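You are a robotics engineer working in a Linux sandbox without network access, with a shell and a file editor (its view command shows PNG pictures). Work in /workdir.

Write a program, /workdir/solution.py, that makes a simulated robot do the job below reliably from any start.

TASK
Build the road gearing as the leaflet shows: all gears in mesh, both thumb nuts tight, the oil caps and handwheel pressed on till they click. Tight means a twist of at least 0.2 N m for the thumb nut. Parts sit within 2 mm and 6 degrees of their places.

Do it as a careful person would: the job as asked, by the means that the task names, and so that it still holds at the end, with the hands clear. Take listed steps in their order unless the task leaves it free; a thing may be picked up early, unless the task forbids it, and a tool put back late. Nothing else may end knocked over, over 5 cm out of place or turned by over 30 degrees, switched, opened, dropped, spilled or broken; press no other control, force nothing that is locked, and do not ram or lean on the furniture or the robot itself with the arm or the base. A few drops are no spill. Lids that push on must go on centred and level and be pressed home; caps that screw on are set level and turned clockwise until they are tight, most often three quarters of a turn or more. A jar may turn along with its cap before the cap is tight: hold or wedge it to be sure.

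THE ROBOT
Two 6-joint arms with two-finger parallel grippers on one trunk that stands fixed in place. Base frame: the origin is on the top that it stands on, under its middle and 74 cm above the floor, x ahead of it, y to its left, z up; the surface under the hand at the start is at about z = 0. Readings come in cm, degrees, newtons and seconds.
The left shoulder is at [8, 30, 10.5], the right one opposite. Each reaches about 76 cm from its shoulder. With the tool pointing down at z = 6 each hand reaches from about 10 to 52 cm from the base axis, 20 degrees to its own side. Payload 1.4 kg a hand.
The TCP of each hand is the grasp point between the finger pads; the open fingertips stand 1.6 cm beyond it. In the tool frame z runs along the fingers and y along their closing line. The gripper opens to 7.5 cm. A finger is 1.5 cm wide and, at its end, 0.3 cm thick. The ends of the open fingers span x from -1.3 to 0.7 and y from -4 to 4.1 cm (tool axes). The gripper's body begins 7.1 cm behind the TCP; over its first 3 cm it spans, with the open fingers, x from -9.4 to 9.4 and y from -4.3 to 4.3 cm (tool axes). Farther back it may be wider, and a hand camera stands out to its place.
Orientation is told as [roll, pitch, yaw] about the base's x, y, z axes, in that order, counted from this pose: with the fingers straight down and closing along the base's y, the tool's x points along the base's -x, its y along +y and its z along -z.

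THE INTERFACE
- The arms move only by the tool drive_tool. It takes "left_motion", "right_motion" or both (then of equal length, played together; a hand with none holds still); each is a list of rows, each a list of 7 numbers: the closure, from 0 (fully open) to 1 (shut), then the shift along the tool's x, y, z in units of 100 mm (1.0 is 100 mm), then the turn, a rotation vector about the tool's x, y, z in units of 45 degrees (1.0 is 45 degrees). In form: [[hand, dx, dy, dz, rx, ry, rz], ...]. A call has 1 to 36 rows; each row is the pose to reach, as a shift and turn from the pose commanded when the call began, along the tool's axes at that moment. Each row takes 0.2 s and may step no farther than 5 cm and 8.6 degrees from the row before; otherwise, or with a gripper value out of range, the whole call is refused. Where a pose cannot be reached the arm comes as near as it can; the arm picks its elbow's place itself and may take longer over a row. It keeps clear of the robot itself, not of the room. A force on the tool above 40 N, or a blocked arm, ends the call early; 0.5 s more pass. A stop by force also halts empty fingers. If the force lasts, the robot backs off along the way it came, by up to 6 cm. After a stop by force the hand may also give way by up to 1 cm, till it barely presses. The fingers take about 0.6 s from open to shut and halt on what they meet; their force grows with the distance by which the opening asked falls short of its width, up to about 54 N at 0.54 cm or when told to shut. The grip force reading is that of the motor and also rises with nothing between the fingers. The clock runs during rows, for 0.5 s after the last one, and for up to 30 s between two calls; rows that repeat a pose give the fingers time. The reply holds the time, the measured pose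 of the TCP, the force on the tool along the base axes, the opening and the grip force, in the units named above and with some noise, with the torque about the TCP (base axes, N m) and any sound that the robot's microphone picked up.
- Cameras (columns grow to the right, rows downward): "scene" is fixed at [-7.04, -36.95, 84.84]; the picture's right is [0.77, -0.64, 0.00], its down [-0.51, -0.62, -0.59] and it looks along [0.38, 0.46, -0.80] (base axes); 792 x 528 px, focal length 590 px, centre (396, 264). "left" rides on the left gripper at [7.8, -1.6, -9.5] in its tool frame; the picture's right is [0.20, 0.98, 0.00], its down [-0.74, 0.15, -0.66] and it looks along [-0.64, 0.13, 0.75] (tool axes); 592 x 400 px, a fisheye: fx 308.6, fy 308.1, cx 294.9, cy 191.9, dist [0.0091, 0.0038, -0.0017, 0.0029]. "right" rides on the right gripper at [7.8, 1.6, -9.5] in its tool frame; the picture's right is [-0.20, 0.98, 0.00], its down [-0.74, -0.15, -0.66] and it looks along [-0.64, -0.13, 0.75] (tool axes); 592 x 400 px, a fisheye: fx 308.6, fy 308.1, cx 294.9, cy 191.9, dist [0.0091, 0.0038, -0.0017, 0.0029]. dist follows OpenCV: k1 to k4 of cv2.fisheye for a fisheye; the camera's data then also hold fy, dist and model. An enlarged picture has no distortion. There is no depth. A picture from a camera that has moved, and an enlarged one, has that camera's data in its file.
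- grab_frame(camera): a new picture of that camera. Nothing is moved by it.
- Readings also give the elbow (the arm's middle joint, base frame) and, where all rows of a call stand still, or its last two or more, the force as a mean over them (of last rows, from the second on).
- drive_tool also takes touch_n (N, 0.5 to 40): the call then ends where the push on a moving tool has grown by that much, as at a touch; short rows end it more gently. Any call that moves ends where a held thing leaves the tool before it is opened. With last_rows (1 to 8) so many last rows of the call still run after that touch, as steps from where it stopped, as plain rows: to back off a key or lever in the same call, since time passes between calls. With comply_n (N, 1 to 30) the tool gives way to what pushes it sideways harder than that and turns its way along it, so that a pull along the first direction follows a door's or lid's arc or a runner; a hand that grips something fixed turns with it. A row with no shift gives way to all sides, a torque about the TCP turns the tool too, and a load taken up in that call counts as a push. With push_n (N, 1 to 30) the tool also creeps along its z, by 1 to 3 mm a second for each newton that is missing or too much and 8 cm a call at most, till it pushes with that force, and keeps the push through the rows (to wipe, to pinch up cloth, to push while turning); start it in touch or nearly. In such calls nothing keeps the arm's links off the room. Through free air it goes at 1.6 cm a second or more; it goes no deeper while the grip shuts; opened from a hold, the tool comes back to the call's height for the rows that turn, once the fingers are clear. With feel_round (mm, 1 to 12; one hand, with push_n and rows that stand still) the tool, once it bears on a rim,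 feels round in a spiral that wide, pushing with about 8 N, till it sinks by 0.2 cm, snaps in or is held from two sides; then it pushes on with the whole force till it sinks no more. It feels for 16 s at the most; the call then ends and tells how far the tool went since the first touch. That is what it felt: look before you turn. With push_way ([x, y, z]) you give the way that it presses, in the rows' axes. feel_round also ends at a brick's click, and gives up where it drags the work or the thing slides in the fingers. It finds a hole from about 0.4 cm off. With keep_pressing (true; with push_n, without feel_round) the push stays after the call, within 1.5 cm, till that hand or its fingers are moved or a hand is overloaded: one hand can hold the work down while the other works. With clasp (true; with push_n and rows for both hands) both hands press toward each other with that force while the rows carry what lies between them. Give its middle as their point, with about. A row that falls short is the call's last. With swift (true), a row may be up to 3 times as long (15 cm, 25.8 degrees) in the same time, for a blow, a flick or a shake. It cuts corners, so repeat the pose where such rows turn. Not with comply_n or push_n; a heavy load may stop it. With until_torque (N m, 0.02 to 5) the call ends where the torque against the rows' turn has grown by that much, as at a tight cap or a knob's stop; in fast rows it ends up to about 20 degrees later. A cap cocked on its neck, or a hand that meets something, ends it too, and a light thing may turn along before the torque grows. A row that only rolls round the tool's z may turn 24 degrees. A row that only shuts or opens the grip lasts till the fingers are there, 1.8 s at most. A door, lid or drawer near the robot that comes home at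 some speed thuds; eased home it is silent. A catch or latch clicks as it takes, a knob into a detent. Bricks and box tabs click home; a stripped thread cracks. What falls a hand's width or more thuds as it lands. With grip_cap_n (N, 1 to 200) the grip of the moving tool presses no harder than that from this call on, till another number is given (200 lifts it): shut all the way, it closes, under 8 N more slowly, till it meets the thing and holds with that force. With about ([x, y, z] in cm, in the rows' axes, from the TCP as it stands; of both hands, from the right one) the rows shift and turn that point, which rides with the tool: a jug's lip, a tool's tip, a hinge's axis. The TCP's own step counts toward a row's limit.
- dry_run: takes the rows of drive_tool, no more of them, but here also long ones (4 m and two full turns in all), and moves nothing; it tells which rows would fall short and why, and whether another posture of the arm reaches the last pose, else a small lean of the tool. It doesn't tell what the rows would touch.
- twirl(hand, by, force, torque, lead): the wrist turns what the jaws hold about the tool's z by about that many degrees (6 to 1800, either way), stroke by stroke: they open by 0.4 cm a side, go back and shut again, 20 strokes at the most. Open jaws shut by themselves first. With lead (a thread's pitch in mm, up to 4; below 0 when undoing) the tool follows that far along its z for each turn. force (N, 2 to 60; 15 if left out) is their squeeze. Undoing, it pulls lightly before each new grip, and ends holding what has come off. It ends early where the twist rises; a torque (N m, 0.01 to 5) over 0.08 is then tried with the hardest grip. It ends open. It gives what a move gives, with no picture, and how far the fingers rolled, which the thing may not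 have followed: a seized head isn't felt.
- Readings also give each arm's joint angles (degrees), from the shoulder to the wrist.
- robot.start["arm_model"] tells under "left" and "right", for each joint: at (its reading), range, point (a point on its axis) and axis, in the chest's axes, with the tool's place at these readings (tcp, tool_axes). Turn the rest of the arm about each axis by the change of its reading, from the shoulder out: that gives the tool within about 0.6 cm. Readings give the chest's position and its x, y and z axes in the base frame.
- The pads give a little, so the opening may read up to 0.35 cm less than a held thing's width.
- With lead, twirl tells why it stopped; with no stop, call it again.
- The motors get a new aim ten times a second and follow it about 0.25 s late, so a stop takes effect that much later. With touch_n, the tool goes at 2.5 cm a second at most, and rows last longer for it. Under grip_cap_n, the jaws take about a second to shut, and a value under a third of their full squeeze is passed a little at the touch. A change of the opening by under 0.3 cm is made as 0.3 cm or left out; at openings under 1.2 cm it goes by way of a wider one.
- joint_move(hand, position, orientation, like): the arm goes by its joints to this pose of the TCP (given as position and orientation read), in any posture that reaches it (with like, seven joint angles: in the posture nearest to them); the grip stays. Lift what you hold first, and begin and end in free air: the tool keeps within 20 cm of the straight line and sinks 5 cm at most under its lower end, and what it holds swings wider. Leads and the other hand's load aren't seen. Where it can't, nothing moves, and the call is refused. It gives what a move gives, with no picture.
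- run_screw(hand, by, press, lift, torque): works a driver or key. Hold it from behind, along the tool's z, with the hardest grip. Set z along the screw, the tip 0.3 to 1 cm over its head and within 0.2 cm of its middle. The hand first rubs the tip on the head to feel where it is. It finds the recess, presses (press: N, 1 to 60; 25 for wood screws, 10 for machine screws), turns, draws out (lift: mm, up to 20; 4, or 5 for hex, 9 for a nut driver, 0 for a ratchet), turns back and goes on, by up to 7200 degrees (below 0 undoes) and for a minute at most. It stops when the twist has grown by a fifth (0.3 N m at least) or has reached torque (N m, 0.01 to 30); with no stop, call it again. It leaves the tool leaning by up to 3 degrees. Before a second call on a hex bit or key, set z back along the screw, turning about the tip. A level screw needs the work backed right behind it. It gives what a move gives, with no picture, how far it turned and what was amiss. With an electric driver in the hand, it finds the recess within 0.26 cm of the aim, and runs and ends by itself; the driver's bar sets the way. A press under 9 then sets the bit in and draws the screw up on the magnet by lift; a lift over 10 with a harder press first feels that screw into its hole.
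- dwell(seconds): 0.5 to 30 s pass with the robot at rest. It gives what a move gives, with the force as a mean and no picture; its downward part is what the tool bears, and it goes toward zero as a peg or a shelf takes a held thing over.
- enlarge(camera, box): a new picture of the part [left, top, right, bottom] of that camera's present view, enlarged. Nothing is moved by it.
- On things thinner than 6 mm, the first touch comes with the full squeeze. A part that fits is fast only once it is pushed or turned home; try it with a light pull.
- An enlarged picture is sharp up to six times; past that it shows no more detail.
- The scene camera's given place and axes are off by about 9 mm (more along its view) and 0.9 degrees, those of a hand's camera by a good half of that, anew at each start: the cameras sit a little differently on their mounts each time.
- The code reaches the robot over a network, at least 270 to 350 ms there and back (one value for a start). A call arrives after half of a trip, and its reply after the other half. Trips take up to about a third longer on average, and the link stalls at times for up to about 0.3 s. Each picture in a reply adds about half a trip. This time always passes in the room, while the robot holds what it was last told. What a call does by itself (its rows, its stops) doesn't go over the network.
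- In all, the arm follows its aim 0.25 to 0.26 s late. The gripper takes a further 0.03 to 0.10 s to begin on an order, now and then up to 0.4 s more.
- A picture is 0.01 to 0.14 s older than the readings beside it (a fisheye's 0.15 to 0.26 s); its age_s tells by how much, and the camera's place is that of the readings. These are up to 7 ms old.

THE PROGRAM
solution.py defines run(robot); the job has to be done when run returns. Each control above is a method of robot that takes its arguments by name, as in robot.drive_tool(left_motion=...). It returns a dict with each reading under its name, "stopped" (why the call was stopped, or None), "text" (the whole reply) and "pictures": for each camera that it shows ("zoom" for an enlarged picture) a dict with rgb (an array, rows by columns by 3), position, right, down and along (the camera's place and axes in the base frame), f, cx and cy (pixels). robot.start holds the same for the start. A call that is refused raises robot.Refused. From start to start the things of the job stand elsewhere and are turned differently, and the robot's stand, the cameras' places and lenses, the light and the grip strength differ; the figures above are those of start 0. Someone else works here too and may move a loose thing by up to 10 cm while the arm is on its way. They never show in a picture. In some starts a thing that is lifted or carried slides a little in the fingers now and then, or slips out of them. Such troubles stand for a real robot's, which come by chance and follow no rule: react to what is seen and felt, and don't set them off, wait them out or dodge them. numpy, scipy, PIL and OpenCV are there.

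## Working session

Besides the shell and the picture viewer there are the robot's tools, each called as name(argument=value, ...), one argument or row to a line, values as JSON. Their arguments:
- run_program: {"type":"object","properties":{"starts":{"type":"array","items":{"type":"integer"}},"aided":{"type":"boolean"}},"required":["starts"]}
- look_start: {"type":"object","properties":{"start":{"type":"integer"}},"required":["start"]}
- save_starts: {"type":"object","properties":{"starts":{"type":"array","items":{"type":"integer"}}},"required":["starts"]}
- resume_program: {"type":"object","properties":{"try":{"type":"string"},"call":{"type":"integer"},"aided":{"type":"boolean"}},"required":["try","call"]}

Start 0 reads:
t: 0.0
left_position: [39.81, 29.7, 11.13]
left_orientation: [-0.2, 1.2, 0.1]
left_contact_force: [-0.4, 0.1, -0.3]
left_moment: [0.02, 0.01, -0.01]
left_finger_gap: 7.5
left_finger_force: 0.1
left_joint angles: [0.4, 25.8, 0.0, 76.1, 79.3, 89.8, 0.5]
left_elbow: [19.51, 29.89, 34.3]
right_position: [39.67, -29.66, 11.89]
right_orientation: [0.3, 2.3, 0.0]
right_contact_force: [0.2, 0.4, -0.2]
right_moment: [-0.04, 0.0, 0.02]
right_finger_gap: 7.5
right_finger_force: 0.1
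right_joint angles: [0.4, 26.7, 0.0, 73.4, 82.2, 89.7, 0.4]
right_elbow: [19.91, -29.9, 34.09]
chest position: [0.02, -0.01, 10.48]
chest axes: [[1.0, 0.0, 0.0], [0.0, 1.0, 0.0], [0.0, 0.0, 1.0]]
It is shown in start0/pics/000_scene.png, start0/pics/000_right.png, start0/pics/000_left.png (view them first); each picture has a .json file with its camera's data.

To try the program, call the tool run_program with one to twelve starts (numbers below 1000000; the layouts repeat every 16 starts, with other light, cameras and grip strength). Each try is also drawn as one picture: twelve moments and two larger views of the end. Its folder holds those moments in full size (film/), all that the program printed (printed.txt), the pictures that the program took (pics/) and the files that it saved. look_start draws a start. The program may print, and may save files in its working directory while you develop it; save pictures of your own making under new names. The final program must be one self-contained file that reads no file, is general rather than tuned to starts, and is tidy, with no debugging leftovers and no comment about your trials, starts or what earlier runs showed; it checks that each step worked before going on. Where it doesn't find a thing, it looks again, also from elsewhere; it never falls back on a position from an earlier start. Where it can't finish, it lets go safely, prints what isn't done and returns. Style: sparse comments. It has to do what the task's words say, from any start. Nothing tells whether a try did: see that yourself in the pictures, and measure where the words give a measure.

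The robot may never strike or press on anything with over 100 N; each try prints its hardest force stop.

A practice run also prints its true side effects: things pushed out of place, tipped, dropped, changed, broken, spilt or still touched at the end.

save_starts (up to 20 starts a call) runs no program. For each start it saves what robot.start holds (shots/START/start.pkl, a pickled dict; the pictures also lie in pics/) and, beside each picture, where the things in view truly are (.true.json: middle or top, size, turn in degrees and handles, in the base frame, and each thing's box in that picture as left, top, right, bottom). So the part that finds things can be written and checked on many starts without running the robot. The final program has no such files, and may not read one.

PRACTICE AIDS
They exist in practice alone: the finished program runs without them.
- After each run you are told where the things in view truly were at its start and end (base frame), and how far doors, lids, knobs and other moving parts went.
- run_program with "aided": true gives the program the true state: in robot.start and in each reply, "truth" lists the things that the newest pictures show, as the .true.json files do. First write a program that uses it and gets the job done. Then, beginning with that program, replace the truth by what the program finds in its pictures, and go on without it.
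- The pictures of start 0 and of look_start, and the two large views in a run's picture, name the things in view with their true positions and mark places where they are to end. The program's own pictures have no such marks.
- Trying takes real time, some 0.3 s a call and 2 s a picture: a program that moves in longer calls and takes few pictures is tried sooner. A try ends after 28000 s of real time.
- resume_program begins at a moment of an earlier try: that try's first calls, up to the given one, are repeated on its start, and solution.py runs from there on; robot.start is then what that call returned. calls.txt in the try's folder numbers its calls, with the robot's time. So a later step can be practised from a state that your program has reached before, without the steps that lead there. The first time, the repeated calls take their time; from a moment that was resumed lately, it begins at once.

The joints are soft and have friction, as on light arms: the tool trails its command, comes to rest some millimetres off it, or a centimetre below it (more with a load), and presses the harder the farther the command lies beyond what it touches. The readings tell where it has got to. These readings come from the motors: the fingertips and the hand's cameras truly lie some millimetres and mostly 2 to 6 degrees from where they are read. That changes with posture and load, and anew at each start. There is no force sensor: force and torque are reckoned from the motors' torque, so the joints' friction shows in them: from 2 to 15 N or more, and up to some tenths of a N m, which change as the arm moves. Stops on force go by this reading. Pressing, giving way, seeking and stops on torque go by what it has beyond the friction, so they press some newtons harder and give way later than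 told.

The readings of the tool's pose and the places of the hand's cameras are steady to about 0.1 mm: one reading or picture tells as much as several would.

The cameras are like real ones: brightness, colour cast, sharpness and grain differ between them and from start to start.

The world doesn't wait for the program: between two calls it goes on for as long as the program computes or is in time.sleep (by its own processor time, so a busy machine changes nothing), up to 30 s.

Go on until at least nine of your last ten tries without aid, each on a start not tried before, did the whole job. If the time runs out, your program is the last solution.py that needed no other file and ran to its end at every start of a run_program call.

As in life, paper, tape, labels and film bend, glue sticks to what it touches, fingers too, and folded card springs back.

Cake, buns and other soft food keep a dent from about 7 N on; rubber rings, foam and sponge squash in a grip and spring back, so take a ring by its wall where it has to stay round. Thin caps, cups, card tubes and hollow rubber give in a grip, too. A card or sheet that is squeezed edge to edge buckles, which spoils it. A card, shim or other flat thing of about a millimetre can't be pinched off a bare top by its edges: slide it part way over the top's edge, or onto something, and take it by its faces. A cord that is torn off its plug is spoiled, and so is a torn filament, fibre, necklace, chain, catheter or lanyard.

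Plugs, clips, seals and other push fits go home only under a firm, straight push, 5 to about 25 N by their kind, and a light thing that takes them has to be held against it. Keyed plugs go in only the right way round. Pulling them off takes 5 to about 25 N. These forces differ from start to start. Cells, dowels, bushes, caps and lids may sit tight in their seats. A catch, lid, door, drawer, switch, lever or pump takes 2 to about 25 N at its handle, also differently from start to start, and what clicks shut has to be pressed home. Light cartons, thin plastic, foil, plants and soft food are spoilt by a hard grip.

```bash
cd /workdir; ls -laR . | head -50; cat start0/pics/*.json; nproc; free -g; python3 -V; pip list 2>/dev/null
```

```text
.:
total 16
drwxr-xr-x  4 agent agent 4096 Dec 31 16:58 .
drwxr-xr-x 22 root  root  4096 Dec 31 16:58 ..
drwxr-xr-x  2 agent agent 4096 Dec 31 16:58 pics
drwxr-xr-x  3 agent agent 4096 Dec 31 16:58 start0

./pics:
total 8
drwxr-xr-x 2 agent agent 4096 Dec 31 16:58 .
drwxr-xr-x 4 agent agent 4096 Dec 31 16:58 ..

./start0:
total 12
drwxr-xr-x 3 agent agent 4096 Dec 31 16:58 .
drwxr-xr-x 4 agent agent 4096 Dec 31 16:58 ..
drwxr-xr-x 2 agent agent 4096 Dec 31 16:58 pics

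./start0/pics:
total 1356
drwxr-xr-x 2 agent agent   4096 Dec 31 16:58 .
drwxr-xr-x 3 agent agent   4096 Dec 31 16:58 ..
-rw-r--r-- 1 agent agent    270 Jan  1  1970 000_left.json
-rw-r--r-- 1 agent agent 316979 Jan  1  1970 000_left.png
-rw-r--r-- 1 agent agent    274 Jan  1  1970 000_right.json
-rw-r--r-- 1 agent agent 361310 Jan  1  1970 000_right.png
-rw-r--r-- 1 agent agent    194 Jan  1  1970 000_scene.json
-rw-r--r-- 1 agent agent 680697 Jan  1  1970 000_scene.png
{"position": [32.08, 28.11, 20.73], "right": [-0.2051, 0.9788, 0.0014], "down": [0.7518, 0.1566, 0.6405], "along": [0.6267, 0.1324, -0.768], "f": 308.6, "cx": 294.9, "cy": 191.9, "fy": 308.1, "dist": [0.0091, 0.0038, -0.0017, 0.0029], "model": "fisheye", "age_s": 0.179}{"position": [32.18, -28.16, 21.79], "right": [0.2026, 0.9793, -0.0027], "down": [0.7641, -0.1563, 0.6259], "along": [0.6125, -0.1289, -0.7799], "f": 308.6, "cx": 294.9, "cy": 191.9, "fy": 308.1, "dist": [0.0091, 0.0038, -0.0017, 0.0029], "model": "fisheye", "age_s": 0.187}{"position": [-7.04, -36.95, 84.84], "right": [0.7718, -0.6359, 0.0], "down": [-0.5115, -0.6209, -0.594], "along": [0.3777, 0.4584, -0.8045], "f": 590.0, "cx": 396.0, "cy": 264.0, "age_s": 0.11}2
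               total        used        free      shared  buff/cache   available
Mem:               3           0           3           0           0           3
Swap:              0           0           0
Python 3.13.15
```

View /workdir/start0/pics/000_scene.png

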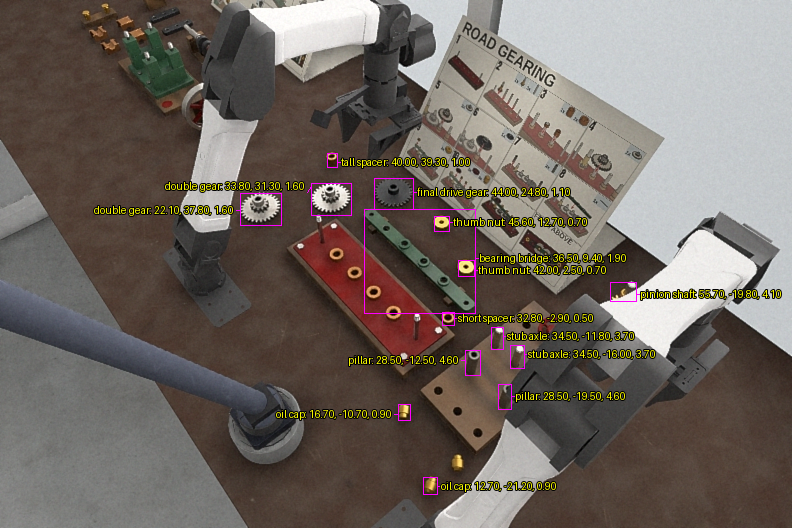

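View /workdir/start0/pics/000_right.png

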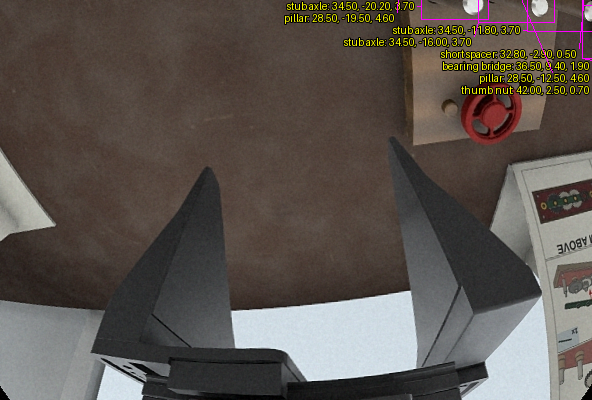

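View /workdir/start0/pics/000_left.png

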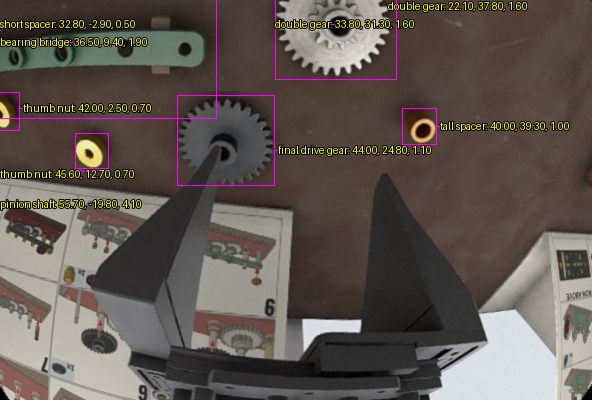

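save_starts(
  starts=[0,1,2,3,4,5,6,7,8,9,10,11,12,13,14,15],
)

```text
shots/0: start.pkl, pics/000_scene.true.json, pics/000_right.true.json, pics/000_left.true.json
shots/1: start.pkl, pics/000_scene.true.json, pics/000_right.true.json, pics/000_left.true.json
shots/2: start.pkl, pics/000_scene.true.json, pics/000_right.true.json, pics/000_left.true.json
shots/3: start.pkl, pics/000_scene.true.json, pics/000_right.true.json, pics/000_left.true.json
shots/4: start.pkl, pics/000_scene.true.json, pics/000_right.true.json, pics/000_left.true.json
shots/5: start.pkl, pics/000_scene.true.json, pics/000_right.true.json, pics/000_left.true.json
shots/6: start.pkl, pics/000_scene.true.json, pics/000_right.true.json, pics/000_left.true.json
shots/7: start.pkl, pics/000_scene.true.json, pics/000_right.true.json, pics/000_left.true.json
shots/8: start.pkl, pics/000_scene.true.json, pics/000_right.true.json, pics/000_left.true.json
shots/9: start.pkl, pics/000_scene.true.json, pics/000_right.true.json, pics/000_left.true.json
shots/10: start.pkl, pics/000_scene.true.json, pics/000_right.true.json, pics/000_left.true.json
shots/11: start.pkl, pics/000_scene.true.json, pics/000_right.true.json, pics/000_left.true.json
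shots/12: start.pkl, pics/000_scene.true.json, pics/000_right.true.json, pics/000_left.true.json
shots/13: start.pkl, pics/000_scene.true.json, pics/000_right.true.json, pics/000_left.true.json
shots/14: start.pkl, pics/000_scene.true.json, pics/000_right.true.json, pics/000_left.true.json
shots/15: start.pkl, pics/000_scene.true.json, pics/000_right.true.json, pics/000_left.true.json
```

```bash
cd /workdir; cat > solution.py <<'EOF'
import pickle
def run(robot):
    s = robot.start
    print({k: v for k, v in s.items() if k not in ('pictures',)})
    for box in ([400,10,670,300],[420,20,560,140],[520,80,670,220],[395,100,540,220],[480,170,630,300],[280,190,480,390],[410,280,570,460],[230,140,420,240]):
        r = robot.enlarge(camera='scene', box=box)
        print(r['text'], {k:(v['rgb'].shape) for k,v in r['pictures'].items()})
EOF
```

```text
(no output)
```

run_program(
  starts=[0],
  aided=true,
)

```text
start 0: the program ran to its end; ended at 4 s after 8 calls; force stops 0; side effects: none; picture: runs/002_start0/film.png
truly, at the start (base frame, cm): stub axle middle [34.5, -11.8, 3.7], turned -90.0 degrees; stub axle middle [34.5, -16.0, 3.7], turned -90.0 degrees; stub axle middle [34.5, -20.2, 3.7], turned -90.0 degrees; pinion shaft middle [55.7, -19.8, 4.1], turned 64.0 degrees; short spacer middle [32.8, -2.9, 0.5], turned 36.0 degrees; tall spacer middle [40.0, 39.3, 1.0], turned -167.0 degrees; double gear middle [22.1, 37.8, 1.6], turned 169.0 degrees; double gear middle [33.8, 31.3, 1.6], turned -95.0 degrees; final drive gear middle [44.0, 24.8, 1.1], turned -85.0 degrees; bearing bridge middle [36.5, 9.4, 1.9], turned -90.0 degrees; pillar middle [28.5, -12.5, 4.6], turned -90.0 degrees; pillar middle [28.5, -19.5, 4.6], turned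 -90.0 degrees; thumb nut middle [45.6, 12.7, 0.7], turned 88.0 degrees; thumb nut middle [42.0, 2.5, 0.7], turned -104.0 degrees; oil cap middle [16.7, -10.7, 0.9], turned -137.0 degrees; oil cap middle [12.7, -21.2, 0.9], turned 28.0 degrees
truly, at the end (base frame, cm): stub axle middle [34.5, -11.8, 3.7], turned -90.0 degrees; stub axle middle [34.5, -16.0, 3.7], turned -90.0 degrees; stub axle middle [34.5, -20.2, 3.7], turned -90.0 degrees; pinion shaft middle [55.7, -19.8, 4.1], turned 64.0 degrees; short spacer middle [32.8, -2.9, 0.5], turned 36.0 degrees; tall spacer middle [40.0, 39.3, 1.0], turned -167.0 degrees; double gear middle [22.1, 37.8, 1.6], turned 169.0 degrees; double gear middle [33.8, 31.3, 1.6], turned -95.0 degrees; final drive gear middle [44.0, 24.8, 1.1], turned -85.0 degrees; bearing bridge middle [36.5, 9.4, 1.9], turned -90.0 degrees; pillar middle [28.5, -12.5, 4.6], turned -90.0 degrees; pillar middle [28.5, -19.5, 4.6], turned -90.0 degrees; thumb nut middle [45.6, 12.7, 0.7], turned 88.0 degrees; thumb nut middle [42.0, 2.5, 0.7], turned -104.0 degrees; oil cap middle [16.7, -10.7, 0.9], turned -137.0 degrees; oil cap middle [12.7, -21.2, 0.9], turned 28.0 degrees
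t': 0, 'foot_top_z': [2.0, 7.2]}, {'name': 'thumb nut', 'centre': [45.6, 12.7, 0.7], 'size': [2.8, 2.8, 1.4], 'yaw': 88.0, 'tilt': 0, 'foot_top_z': [0.0, 1.4]}, {'name': 'thumb nut', 'centre': [42.0, 2.5, 0.7], 'size': [2.8, 2.8, 1.4], 'yaw': -104.0, 'tilt': 0, 'foot_top_z': [0.0, 1.4]}, {'name': 'oil cap', 'centre': [16.7, -10.7, 0.9], 'size': [1.7, 1.7, 2.2], 'yaw': -137.0, 'tilt': 90, 'foot_top_z': [0.0, 1.7]}, {'name': 'oil cap', 'centre': [12.7, -21.2, 0.9], 'size': [1.7, 1.7, 2.2], 'yaw': 28.0, 'tilt': 90, 'foot_top_z': [0.0, 1.7]}], 'arm_model': {'left': {'at': [0.36, 25.85, 0.0, 76.1, 79.26, 89.79, 0.48], 'range': [[-148.0, 173.0], [-88.0, 118.0], [0.0, 0.0], [2.0, 175.0], [-88.0, 88.0], [2.0, 178.0], [-118.0, 118.0]], 'point': [[6.0, 30.0, -4.09], [8.0, 29.98, 0.0], [8.0, 29.98, 0.0], [19.51, 29.91, 23.76], [44.72, 29.75, 24.56], [48.51, 29.73, 17.08], [44.49, 29.74, 13.63]], 'axis': [[0.0, 0.0, -1.0], [0.0063, 1.0, 0.0], [0.0, 0.0, 0.0], [0.0063, 1.0, 0.0], [0.0063, 1.0, 0.0], [0.9998, -0.0063, -0.0211], [0.0211, 0.0036, 0.9998]], 'slides': [False, False, False, False, False, False, False], 'tcp': [39.81, 29.69, 0.63], 'tool_axes': [[-0.9998, -0.0021, 0.0211], [-0.0022, 1.0, -0.0036], [-0.0211, -0.0036, -0.9998]]}, 'right': {'at': [0.41, 26.68, 0.0, 73.39, 82.21, 89.72, 0.39], 'range': [[-148.0, 173.0], [-88.0, 118.0], [0.0, 0.0], [2.0, 175.0], [-88.0, 88.0], [2.0, 178.0], [-118.0, 118.0]], 'point': [[6.0, -30.0, -4.09], [8.0, -29.98, 0.0], [8.0, -29.98, 0.0], [19.85, -29.9, 23.59], [45.02, -29.72, 25.22], [48.68, -29.69, 17.67], [44.59, -29.7, 14.3]], 'axis': [[0.0, 0.0, 1.0], [-0.0072, 1.0, 0.0], [0.0, 0.0, 0.0], [-0.0072, 1.0, 0.0], [-0.0072, 1.0, 0.0], [-0.9992, -0.0072, 0.0397], [-0.0397, 0.0046, -0.9992]], 'slides': [False, False, False, False, False, False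, False], 'tcp': [39.67, -29.64, 1.38], 'tool_axes': [[-0.9992, -0.0004, 0.0397], [-0.0002, 1.0, 0.0046], [-0.0397, 0.0046, -0.9992]]}}}
1.82 times; it has an f, cx and cy of its own {'zoom': (528, 792, 3)}
4.40 times; it has an f, cx and cy of its own {'zoom': (528, 792, 3)}
3.77 times; it has an f, cx and cy of its own {'zoom': (528, 792, 3)}
4.40 times; it has an f, cx and cy of its own {'zoom': (528, 792, 3)}
4.06 times; it has an f, cx and cy of its own {'zoom': (528, 792, 3)}
2.64 times; it has an f, cx and cy of its own {'zoom': (528, 792, 3)}
2.93 times; it has an f, cx and cy of its own {'zoom': (528, 792, 3)}
4.17 times; it has an f, cx and cy of its own {'zoom': (528, 792, 3)}
```

```bash
cd /workdir; ls -R runs | head -60; cat runs/002_start0/printed.txt | head -c 6000; echo; cat shots/0/pics/000_scene.true.json
```

```text
runs:
002_start0

runs/002_start0:
calls.txt
film
film.png
pics
printed.txt
solution.py

runs/002_start0/film:
00_0s.png
01_0s.png
02_0s.png
03_0s.png
04_0s.png
05_0s.png
06_4s.png
07_4s.png
08_4s.png
09_4s.png
10_4s.png
11_4s.png

runs/002_start0/pics:
000_left.json
000_left.png
000_right.json
000_right.png
000_scene.json
000_scene.png
001_zoom.json
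001_zoom.png
002_zoom.json
002_zoom.png
003_zoom.json
003_zoom.png
004_zoom.json
004_zoom.png
005_zoom.json
005_zoom.png
006_zoom.json
006_zoom.png
007_zoom.json
007_zoom.png
008_zoom.json
008_zoom.png
{'stopped': None, 'text': 't: 0.0\nleft_position: [39.81, 29.7, 11.13]\nleft_orientation: [-0.2, 1.2, 0.1]\nleft_contact_force: [-0.4, 0.1, -0.3]\nleft_moment: [0.02, 0.01, -0.01]\nleft_finger_gap: 7.5\nleft_finger_force: 0.1\nleft_joint angles: [0.4, 25.8, 0.0, 76.1, 79.3, 89.8, 0.5]\nleft_elbow: [19.51, 29.89, 34.3]\nright_position: [39.67, -29.66, 11.89]\nright_orientation: [0.3, 2.3, 0.0]\nright_contact_force: [0.2, 0.4, -0.2]\nright_moment: [-0.04, 0.0, 0.02]\nright_finger_gap: 7.5\nright_finger_force: 0.1\nright_joint angles: [0.4, 26.7, 0.0, 73.4, 82.2, 89.7, 0.4]\nright_elbow: [19.91, -29.9, 34.09]\nchest position: [0.02, -0.01, 10.48]\nchest axes: [[1.0, 0.0, 0.0], [0.0, 1.0, 0.0], [0.0, 0.0, 1.0]]', 't': 0.0, 'left_position': [39.81, 29.7, 11.13], 'left_orientation': [-0.2, 1.2, 0.1], 'left_contact_force': [-0.4, 0.1, -0.3], 'left_moment': [0.02, 0.01, -0.01], 'left_finger_gap': 7.5, 'left_finger_force': 0.1, 'left_joint angles': [0.4, 25.8, 0.0, 76.1, 79.3, 89.8, 0.5], 'left_elbow': [19.51, 29.89, 34.3], 'right_position': [39.67, -29.66, 11.89], 'right_orientation': [0.3, 2.3, 0.0], 'right_contact_force': [0.2, 0.4, -0.2], 'right_moment': [-0.04, 0.0, 0.02], 'right_finger_gap': 7.5, 'right_finger_force': 0.1, 'right_joint angles': [0.4, 26.7, 0.0, 73.4, 82.2, 89.7, 0.4], 'right_elbow': [19.91, -29.9, 34.09], 'chest position': [0.02, -0.01, 10.48], 'chest axes': [[1.0, 0.0, 0.0], [0.0, 1.0, 0.0], [0.0, 0.0, 1.0]], 'truth': [{'name': 'stub axle', 'centre': [34.5, -11.8, 3.7], 'size': [1.2, 1.2, 6.5], 'yaw': -90.0, 'tilt': 0, 'foot_top_z': [0.4, 6.9]}, {'name': 'stub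 axle', 'centre': [34.5, -16.0, 3.7], 'size': [1.2, 1.2, 6.5], 'yaw': -90.0, 'tilt': 0, 'foot_top_z': [0.4, 6.9]}, {'name': 'stub axle', 'centre': [34.5, -20.2, 3.7], 'size': [1.2, 1.2, 6.5], 'yaw': -90.0, 'tilt': 0, 'foot_top_z': [0.4, 6.9]}, {'name': 'pinion shaft', 'centre': [55.7, -19.8, 4.1], 'size': [3.5, 3.5, 8.1], 'yaw': 64.0, 'tilt': 0, 'foot_top_z': [0.0, 8.1]}, {'name': 'short spacer', 'centre': [32.8, -2.9, 0.5], 'size': [2.0, 2.0, 1.0], 'yaw': 36.0, 'tilt': 0, 'foot_top_z': [0.0, 1.0]}, {'name': 'tall spacer', 'centre': [40.0, 39.3, 1.0], 'size': [2.0, 2.0, 2.0], 'yaw': -167.0, 'tilt': 0, 'foot_top_z': [0.0, 2.0]}, {'name': 'double gear', 'centre': [22.1, 37.8, 1.6], 'size': [7.5, 7.5, 3.1], 'yaw': 169.0, 'tilt': 0, 'foot_top_z': [0.0, 3.1]}, {'name': 'double gear', 'centre': [33.8, 31.3, 1.6], 'size': [7.5, 7.5, 3.1], 'yaw': -95.0, 'tilt': 0, 'foot_top_z': [0.0, 3.1]}, {'name': 'final drive gear', 'centre': [44.0, 24.8, 1.1], 'size': [7.5, 7.5, 2.1], 'yaw': -85.0, 'tilt': 0, 'foot_top_z': [0.0, 2.1]}, {'name': 'bearing bridge', 'centre': [36.5, 9.4, 1.9], 'size': [27.8, 2.4, 1.4], 'yaw': -90.0, 'tilt': 0, 'foot_top_z': [1.2, 2.6]}, {'name': 'pillar', 'centre': [28.5, -12.5, 4.6], 'size': [1.6, 1.6, 5.2], 'yaw': -90.0, 'tilt': 0, 'foot_top_z': [2.0, 7.2]}, {'name': 'pillar', 'centre': [28.5, -19.5, 4.6], 'size': [1.6, 1.6, 5.2], 'yaw': -90.0, 'tilt': 0, 'foot_top_z': [2.0, 7.2]}, {'name': 'thumb nut', 'centre': [45.6, 12.7, 0.7], 'size': [2.8, 2.8, 1.4], 'yaw': 88.0, 'tilt': 0, 'foot_top_z': [0.0, 1.4]}, {'name': 'thumb nut', 'centre': [42.0, 2.5, 0.7], 'size': [2.8, 2.8, 1.4], 'yaw': -104.0, 'tilt': 0, 'foot_top_z': [0.0, 1.4]}, {'name': 'oil cap', 'centre': [16.7, -10.7, 0.9], 'size': [1.7, 1.7, 2.2], 'yaw': -137.0, 'tilt': 90, 'foot_top_z': [0.0, 1.7]}, {'name':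 'oil cap', 'centre': [12.7, -21.2, 0.9], 'size': [1.7, 1.7, 2.2], 'yaw': 28.0, 'tilt': 90, 'foot_top_z': [0.0, 1.7]}], 'arm_model': {'left': {'at': [0.36, 25.85, 0.0, 76.1, 79.26, 89.79, 0.48], 'range': [[-148.0, 173.0], [-88.0, 118.0], [0.0, 0.0], [2.0, 175.0], [-88.0, 88.0], [2.0, 178.0], [-118.0, 118.0]], 'point': [[6.0, 30.0, -4.09], [8.0, 29.98, 0.0], [8.0, 29.98, 0.0], [19.51, 29.91, 23.76], [44.72, 29.75, 24.56], [48.51, 29.73, 17.08], [44.49, 29.74, 13.63]], 'axis': [[0.0, 0.0, -1.0], [0.0063, 1.0, 0.0], [0.0, 0.0, 0.0], [0.0063, 1.0, 0.0], [0.0063, 1.0, 0.0], [0.9998, -0.0063, -0.0211], [0.0211, 0.0036, 0.9998]], 'slides': [False, False, False, False, False, False, False], 'tcp': [39.81, 29.69, 0.63], 'tool_axes': [[-0.9998, -0.0021, 0.0211], [-0.0022, 1.0, -0.0036], [-0.0211, -0.0036, -0.9998]]}, 'right': {'at': [0.41, 26.68, 0.0, 73.39, 82.21, 89.72, 0.39], 'range': [[-148.0, 173.0], [-88.0, 118.0], [0.0, 0.0], [2.0, 175.0], [-88.0, 88.0], [2.0, 178.0], [-118.0, 118.0]], 'point': [[6.0, -30.0, -4.09], [8.0, -29.98, 0.0], [8.0, -29.98, 0.0], [19.85, -29.9, 23.59], [45.02, -29.72, 25.22], [48.68, -29.69, 17.67], [44.59, -29.7, 14.3]], 'axis': [[0.0, 0.0, 1.0], [-0.0072, 1.0, 0.0], [0.0, 0.0, 0.0], [-0.0072, 1.0, 0.0], [-0.0072, 1.0, 0.0], [-0.9992, -0.0072, 0.0397], [-0.0397, 0.0046, -0.9992]], 'slides': [False, False, False, False, False, False, False], 'tcp': [39.67, -29.64, 1.38], 'tool_axes': [[-0.9992, -0.0004, 0.0397], [-0.0002, 1.0, 0.0046], [-0.0397, 0.0046, -0.9992]]}}}
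1.82 times; it has an f, cx and cy of its own {'zoom': (528, 792, 3)}
4.40 times; it has an f, cx and cy of its own {'zoom': (528, 792, 3)}
3.77 times; it has an f, cx and cy of its own {'zoom': (528, 792, 3)}
4.40 times; it has an f, cx and cy of its own {'zoom': (528, 792, 3)}
4.06 times; it has an f, cx and cy of its own {'zoom': (528, 792, 3)}
2.64 times; it has an f, cx and cy of its own {'zoom': (528, 792, 3)}
2.93 times; it has an f, cx and cy of its own {'zoom': (528, 792, 3)}
4.17 times; it has an f, cx and cy of its own {'zoom': (528, 792, 3)}

{"time_s": 0.0, "things": [{"name": "stub axle", "centre": [34.5, -11.8, 3.7], "size": [1.2, 1.2, 6.5], "yaw": -90.0, "tilt": 0, "foot_top_z": [0.4, 6.9], "box": [491, 327, 503, 349]}, {"name": "stub axle", "centre": [34.5, -16.0, 3.7], "size": [1.2, 1.2, 6.5], "yaw": -90.0, "tilt": 0, "foot_top_z": [0.4, 6.9], "box": [510, 345, 524, 368]}, {"name": "stub axle", "centre": [34.5, -20.2, 3.7], "size": [1.2, 1.2, 6.5], "yaw": -90.0, "tilt": 0, "foot_top_z": [0.4, 6.9]}, {"name": "pinion shaft", "centre": [55.7, -19.8, 4.1], "size": [3.5, 3.5, 8.1], "yaw": 64.0, "tilt": 0, "foot_top_z": [0.0, 8.1], "box": [610, 282, 636, 301]}, {"name": "short spacer", "centre": [32.8, -2.9, 0.5], "size": [2.0, 2.0, 1.0], "yaw": 36.0, "tilt": 0, "foot_top_z": [0.0, 1.0], "box": [442, 312, 454, 325]}, {"name": "tall spacer", "centre": [40.0, 39.3, 1.0], "size": [2.0, 2.0, 2.0], "yaw": -167.0, "tilt": 0, "foot_top_z": [0.0, 2.0], "box": [327, 153, 337, 167]}, {"name": "double gear", "centre": [22.1, 37.8, 1.6], "size": [7.5, 7.5, 3.1], "yaw": 169.0, "tilt": 0, "foot_top_z": [0.0, 3.1], "box": [240, 193, 281, 225]}, {"name": "double gear", "centre": [33.8, 31.3, 1.6], "size": [7.5, 7.5, 3.1], "yaw": -95.0, "tilt": 0, "foot_top_z": [0.0, 3.1], "box":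 [311, 183, 351, 215]}, {"name": "final drive gear", "centre": [44.0, 24.8, 1.1], "size": [7.5, 7.5, 2.1], "yaw": -85.0, "tilt": 0, "foot_top_z": [0.0, 2.1], "box": [374, 178, 413, 209]}, {"name": "bearing bridge", "centre": [36.5, 9.4, 1.9], "size": [27.8, 2.4, 1.4], "yaw": -90.0, "tilt": 0, "foot_top_z": [1.2, 2.6], "box": [364, 209, 475, 313]}, {"name": "pillar", "centre": [28.5, -12.5, 4.6], "size": [1.6, 1.6, 5.2], "yaw": -90.0, "tilt": 0, "foot_top_z": [2.0, 7.2], "box": [465, 350, 480, 375]}, {"name": "pillar", "centre": [28.5, -19.5, 4.6], "size": [1.6, 1.6, 5.2], "yaw": -90.0, "tilt": 0, "foot_top_z": [2.0, 7.2], "box": [498, 384, 511, 409]}, {"name": "thumb nut", "centre": [45.6, 12.7, 0.7], "size": [2.8, 2.8, 1.4], "yaw": 88.0, "tilt": 0, "foot_top_z": [0.0, 1.4], "box": [434, 216, 449, 231]}, {"name": "thumb nut", "centre": [42.0, 2.5, 0.7], "size": [2.8, 2.8, 1.4], "yaw": -104.0, "tilt": 0, "foot_top_z": [0.0, 1.4], "box": [458, 260, 474, 276]}, {"name": "oil cap", "centre": [16.7, -10.7, 0.9], "size": [1.7, 1.7, 2.2], "yaw": -137.0, "tilt": 90, "foot_top_z": [0.0, 1.7], "box": [398, 404, 410, 420]}, {"name": "oil cap", "centre": [12.7, -21.2, 0.9], "size": [1.7, 1.7, 2.2], "yaw": 28.0, "tilt": 90, "foot_top_z": [0.0, 1.7], "box": [423, 477, 437, 494]}]}
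```

View /workdir/runs/002_start0/pics/001_zoom.png

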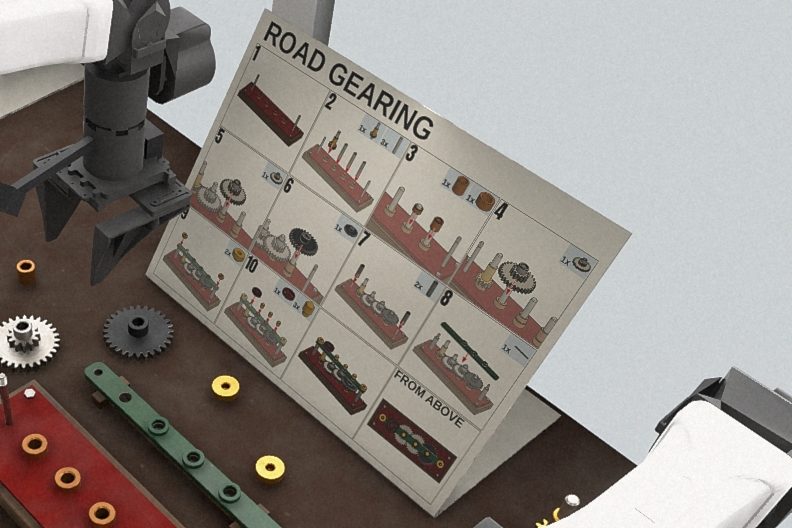

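View /workdir/runs/002_start0/film.png

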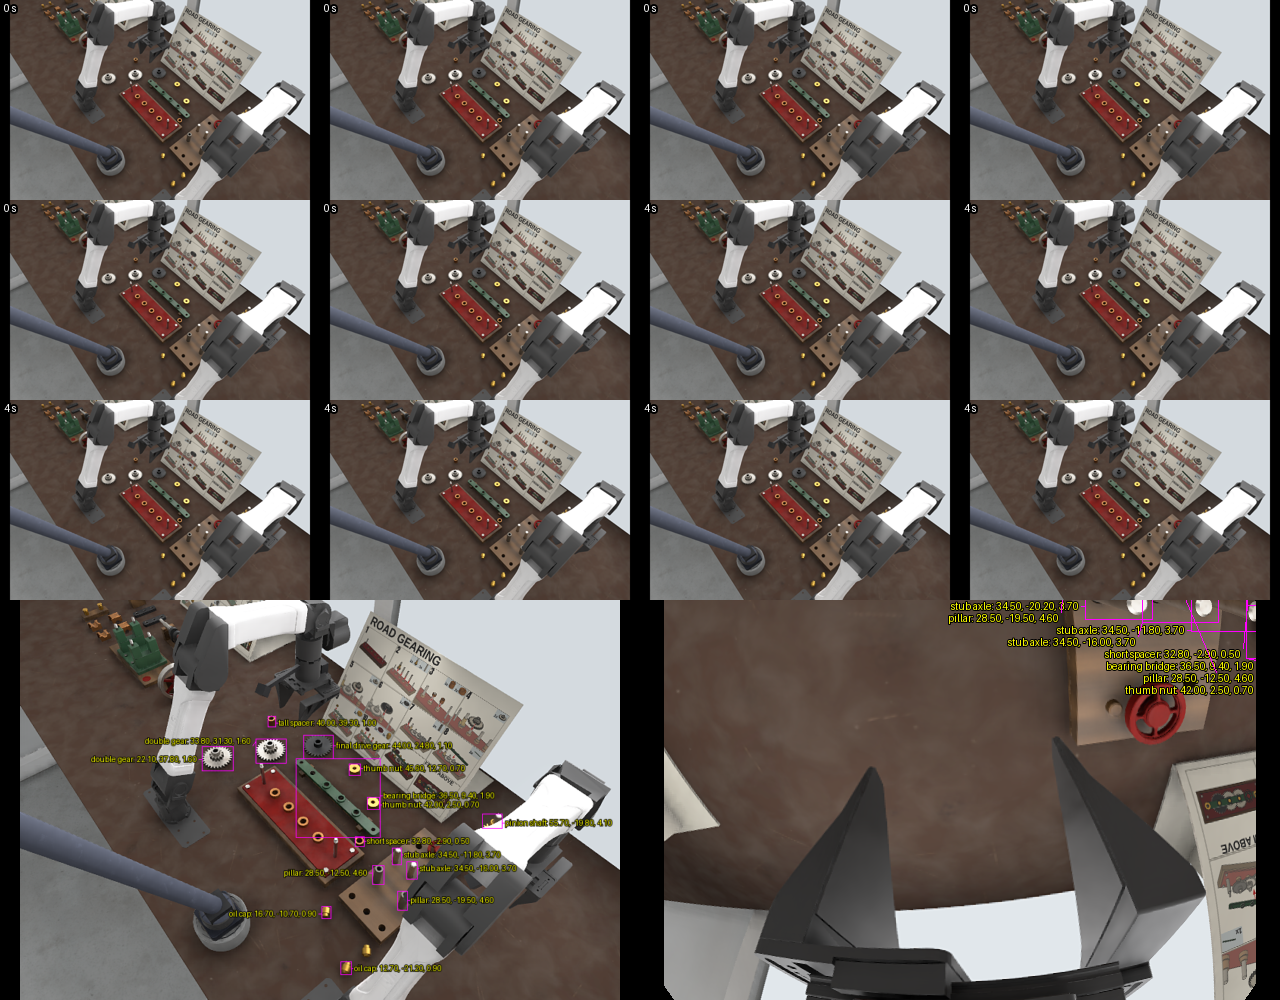

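```bash
cd /workdir; cat > solution.py <<'EOF'
import numpy as np, cv2
def run(robot):
    cs = [(465,68),(510,92),(560,120),(617,152),(440,118),(478,140),(525,170),(578,205),(425,158),(460,185),(500,212),(545,245)]
    for (x,y) in cs:
        r = robot.enlarge(camera='scene', box=[x-66,y-44,x+66,y+44])
EOF
python3 - <<'EOF'
import cv2, numpy as np
ims=[cv2.imread(f'/workdir/shots/{i}/pics/000_scene.png') for i in range(16)]
import os
os.makedirs('/workdir/v',exist_ok=True)
for k in range(4):
    a=ims[4*k:4*k+4]
    cv2.imwrite(f'/workdir/v/scenes{k}.png',np.vstack([np.hstack(a[:2]),np.hstack(a[2:])]))
EOF
```

```text
(no output)
```

run_program(
  starts=[0],
)

```text
start 0: the program ran to its end; ended at 7 s after 12 calls; force stops 0; side effects: none; picture: runs/003_start0/film.png
truly, at the start (base frame, cm): stub axle middle [34.5, -11.8, 3.7], turned -90.0 degrees; stub axle middle [34.5, -16.0, 3.7], turned -90.0 degrees; stub axle middle [34.5, -20.2, 3.7], turned -90.0 degrees; pinion shaft middle [55.7, -19.8, 4.1], turned 64.0 degrees; short spacer middle [32.8, -2.9, 0.5], turned 36.0 degrees; tall spacer middle [40.0, 39.3, 1.0], turned -167.0 degrees; double gear middle [22.1, 37.8, 1.6], turned 169.0 degrees; double gear middle [33.8, 31.3, 1.6], turned -95.0 degrees; final drive gear middle [44.0, 24.8, 1.1], turned -85.0 degrees; bearing bridge middle [36.5, 9.4, 1.9], turned -90.0 degrees; pillar middle [28.5, -12.5, 4.6], turned -90.0 degrees; pillar middle [28.5, -19.5, 4.6], turned -90.0 degrees; thumb nut middle [45.6, 12.7, 0.7], turned 88.0 degrees; thumb nut middle [42.0, 2.5, 0.7], turned -104.0 degrees; oil cap middle [16.7, -10.7, 0.9], turned -137.0 degrees; oil cap middle [12.7, -21.2, 0.9], turned 28.0 degrees
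truly, at the end (base frame, cm): stub axle middle [34.5, -11.8, 3.7], turned -90.0 degrees; stub axle middle [34.5, -16.0, 3.7], turned -90.0 degrees; stub axle middle [34.5, -20.2, 3.7], turned -90.0 degrees; pinion shaft middle [55.7, -19.8, 4.1], turned 64.0 degrees; short spacer middle [32.8, -2.9, 0.5], turned 36.0 degrees; tall spacer middle [40.0, 39.3, 1.0], turned -167.0 degrees; double gear middle [22.1, 37.8, 1.6], turned 169.0 degrees; double gear middle [33.8, 31.3, 1.6], turned -95.0 degrees; final drive gear middle [44.0, 24.8, 1.1], turned -85.0 degrees; bearing bridge middle [36.5, 9.4, 1.9], turned -90.0 degrees; pillar middle [28.5, -12.5, 4.6], turned -90.0 degrees; pillar middle [28.5, -19.5, 4.6], turned -90.0 degrees; thumb nut middle [45.6, 12.7, 0.7], turned 88.0 degrees; thumb nut middle [42.0, 2.5, 0.7], turned -104.0 degrees; oil cap middle [16.7, -10.7, 0.9], turned -137.0 degrees; oil cap middle [12.7, -21.2, 0.9], turned 28.0 degrees
```

View /workdir/v/scenes0.png

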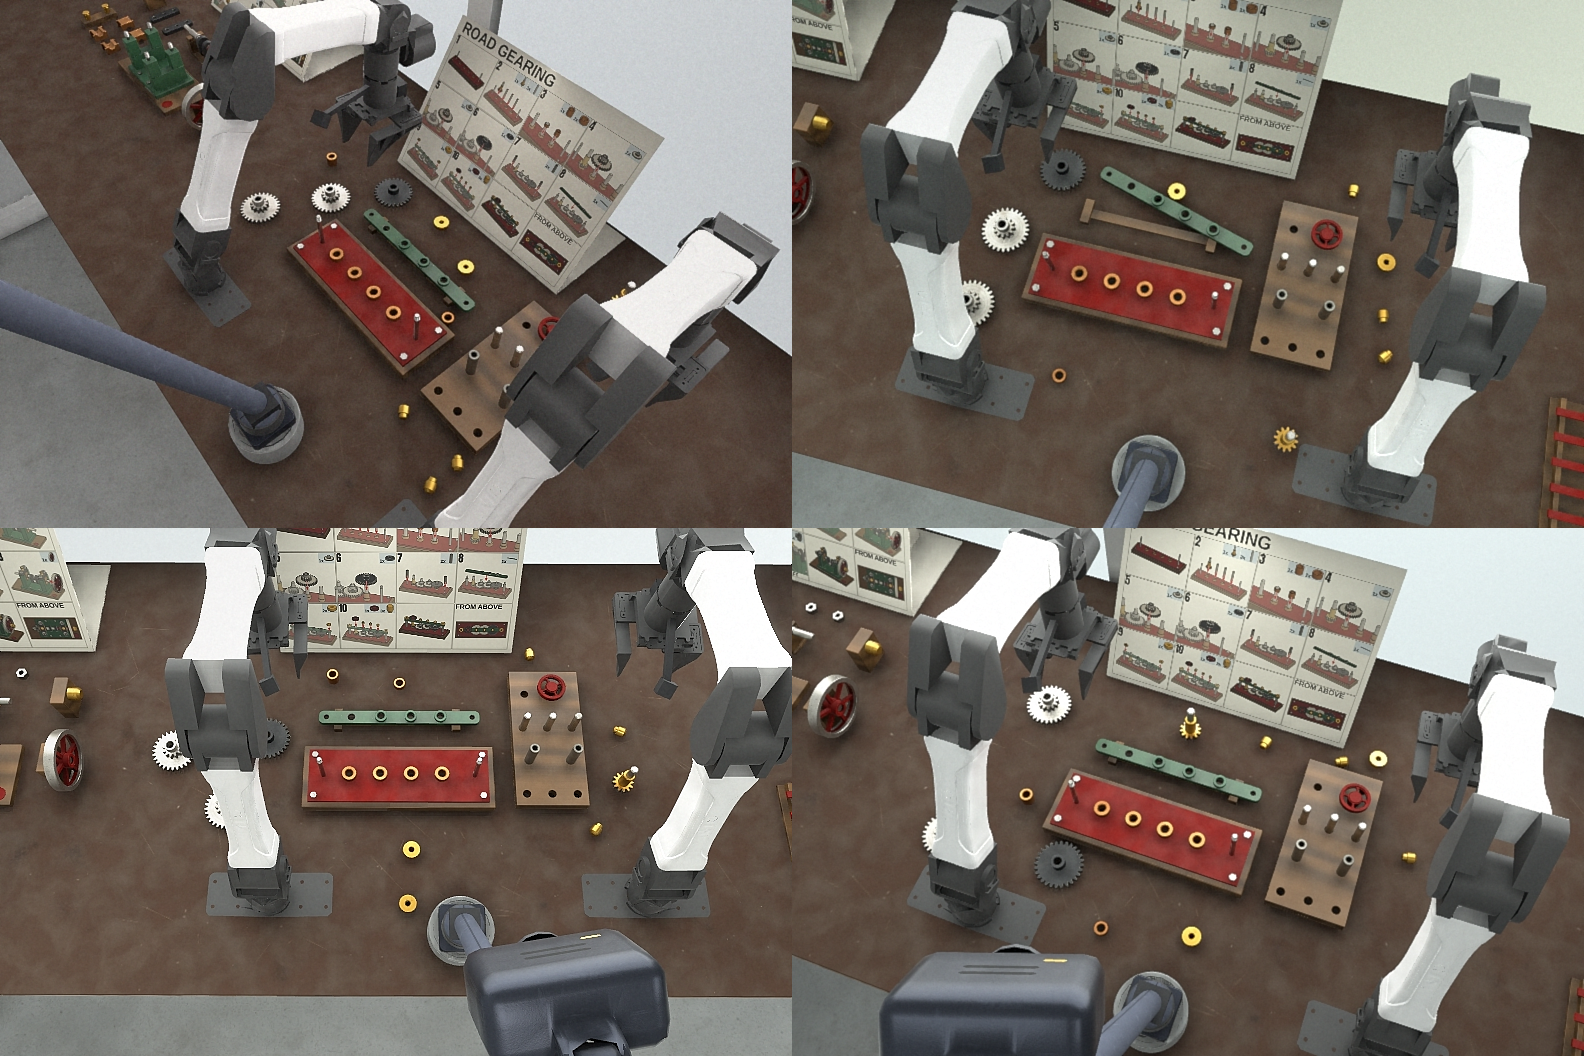

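```bash
cd /workdir; python3 - <<'EOF'
import cv2, numpy as np
ims=[cv2.imread(f'/workdir/runs/003_start0/pics/{i:03d}_zoom.png')[20:508,130:662] for i in range(1,13)]
cv2.imwrite('v/leaf0.png',np.vstack([np.hstack(ims[:3]),np.hstack(ims[3:6])]))
cv2.imwrite('v/leaf1.png',np.vstack([np.hstack(ims[6:9]),np.hstack(ims[9:12])]))
EOF
```

```text
[ WARN:0@0.090] global loadsave.cpp:275 findDecoder imread_('/workdir/runs/003_start0/pics/011_zoom.png'): can't open/read file: check file path/integrity
Traceback (most recent call last):
  File "<stdin>", line 2, in <module>
TypeError: 'NoneType' object is not subscriptable
```

View /workdir/v/leaf0.png

```text
The path /workdir/v/leaf0.png does not exist. Please provide a valid path.
```

View /workdir/v/leaf1.png

```text
The path /workdir/v/leaf1.png does not exist. Please provide a valid path.
```

```bash
cd /workdir; ls runs/003_start0/pics runs/003_start0; cat runs/003_start0/calls.txt
```

```text
runs/003_start0:
calls.txt
film
film.png
pics
printed.txt
solution.py

runs/003_start0/pics:
000_left.json
000_left.png
000_right.json
000_right.png
000_scene.json
000_scene.png
001_zoom.json
001_zoom.png
002_zoom.json
002_zoom.png
003_zoom.json
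003_zoom.png
004_zoom.json
004_zoom.png
005_zoom.json
005_zoom.png
006_zoom.json
006_zoom.png
007_zoom.json
007_zoom.png
008_zoom.json
008_zoom.png
009_zoom.json
009_zoom.png
010_zoom.json
010_zoom.png
012_zoom.json
012_zoom.png
013_zoom.json
013_zoom.png
1 0.2 s enlarge
2 0.8 s enlarge
3 1.3 s enlarge
4 1.8 s enlarge
5 2.4 s enlarge
6 2.9 s enlarge
7 3.4 s enlarge
8 4.0 s enlarge
9 4.5 s enlarge
10 5.0 s enlarge
11 5.6 s enlarge
12 6.2 s enlarge
```

```bash
cd /workdir; python3 - <<'EOF'
import cv2, numpy as np, glob
ims=[cv2.imread(f)[20:508,130:662] for f in sorted(glob.glob('/workdir/runs/003_start0/pics/*_zoom.png'))]
cv2.imwrite('v/leaf0.png',np.vstack([np.hstack(ims[:3]),np.hstack(ims[3:6])]))
cv2.imwrite('v/leaf1.png',np.vstack([np.hstack(ims[6:9]),np.hstack(ims[9:12])]))
EOF
```

```text
(no output)
```

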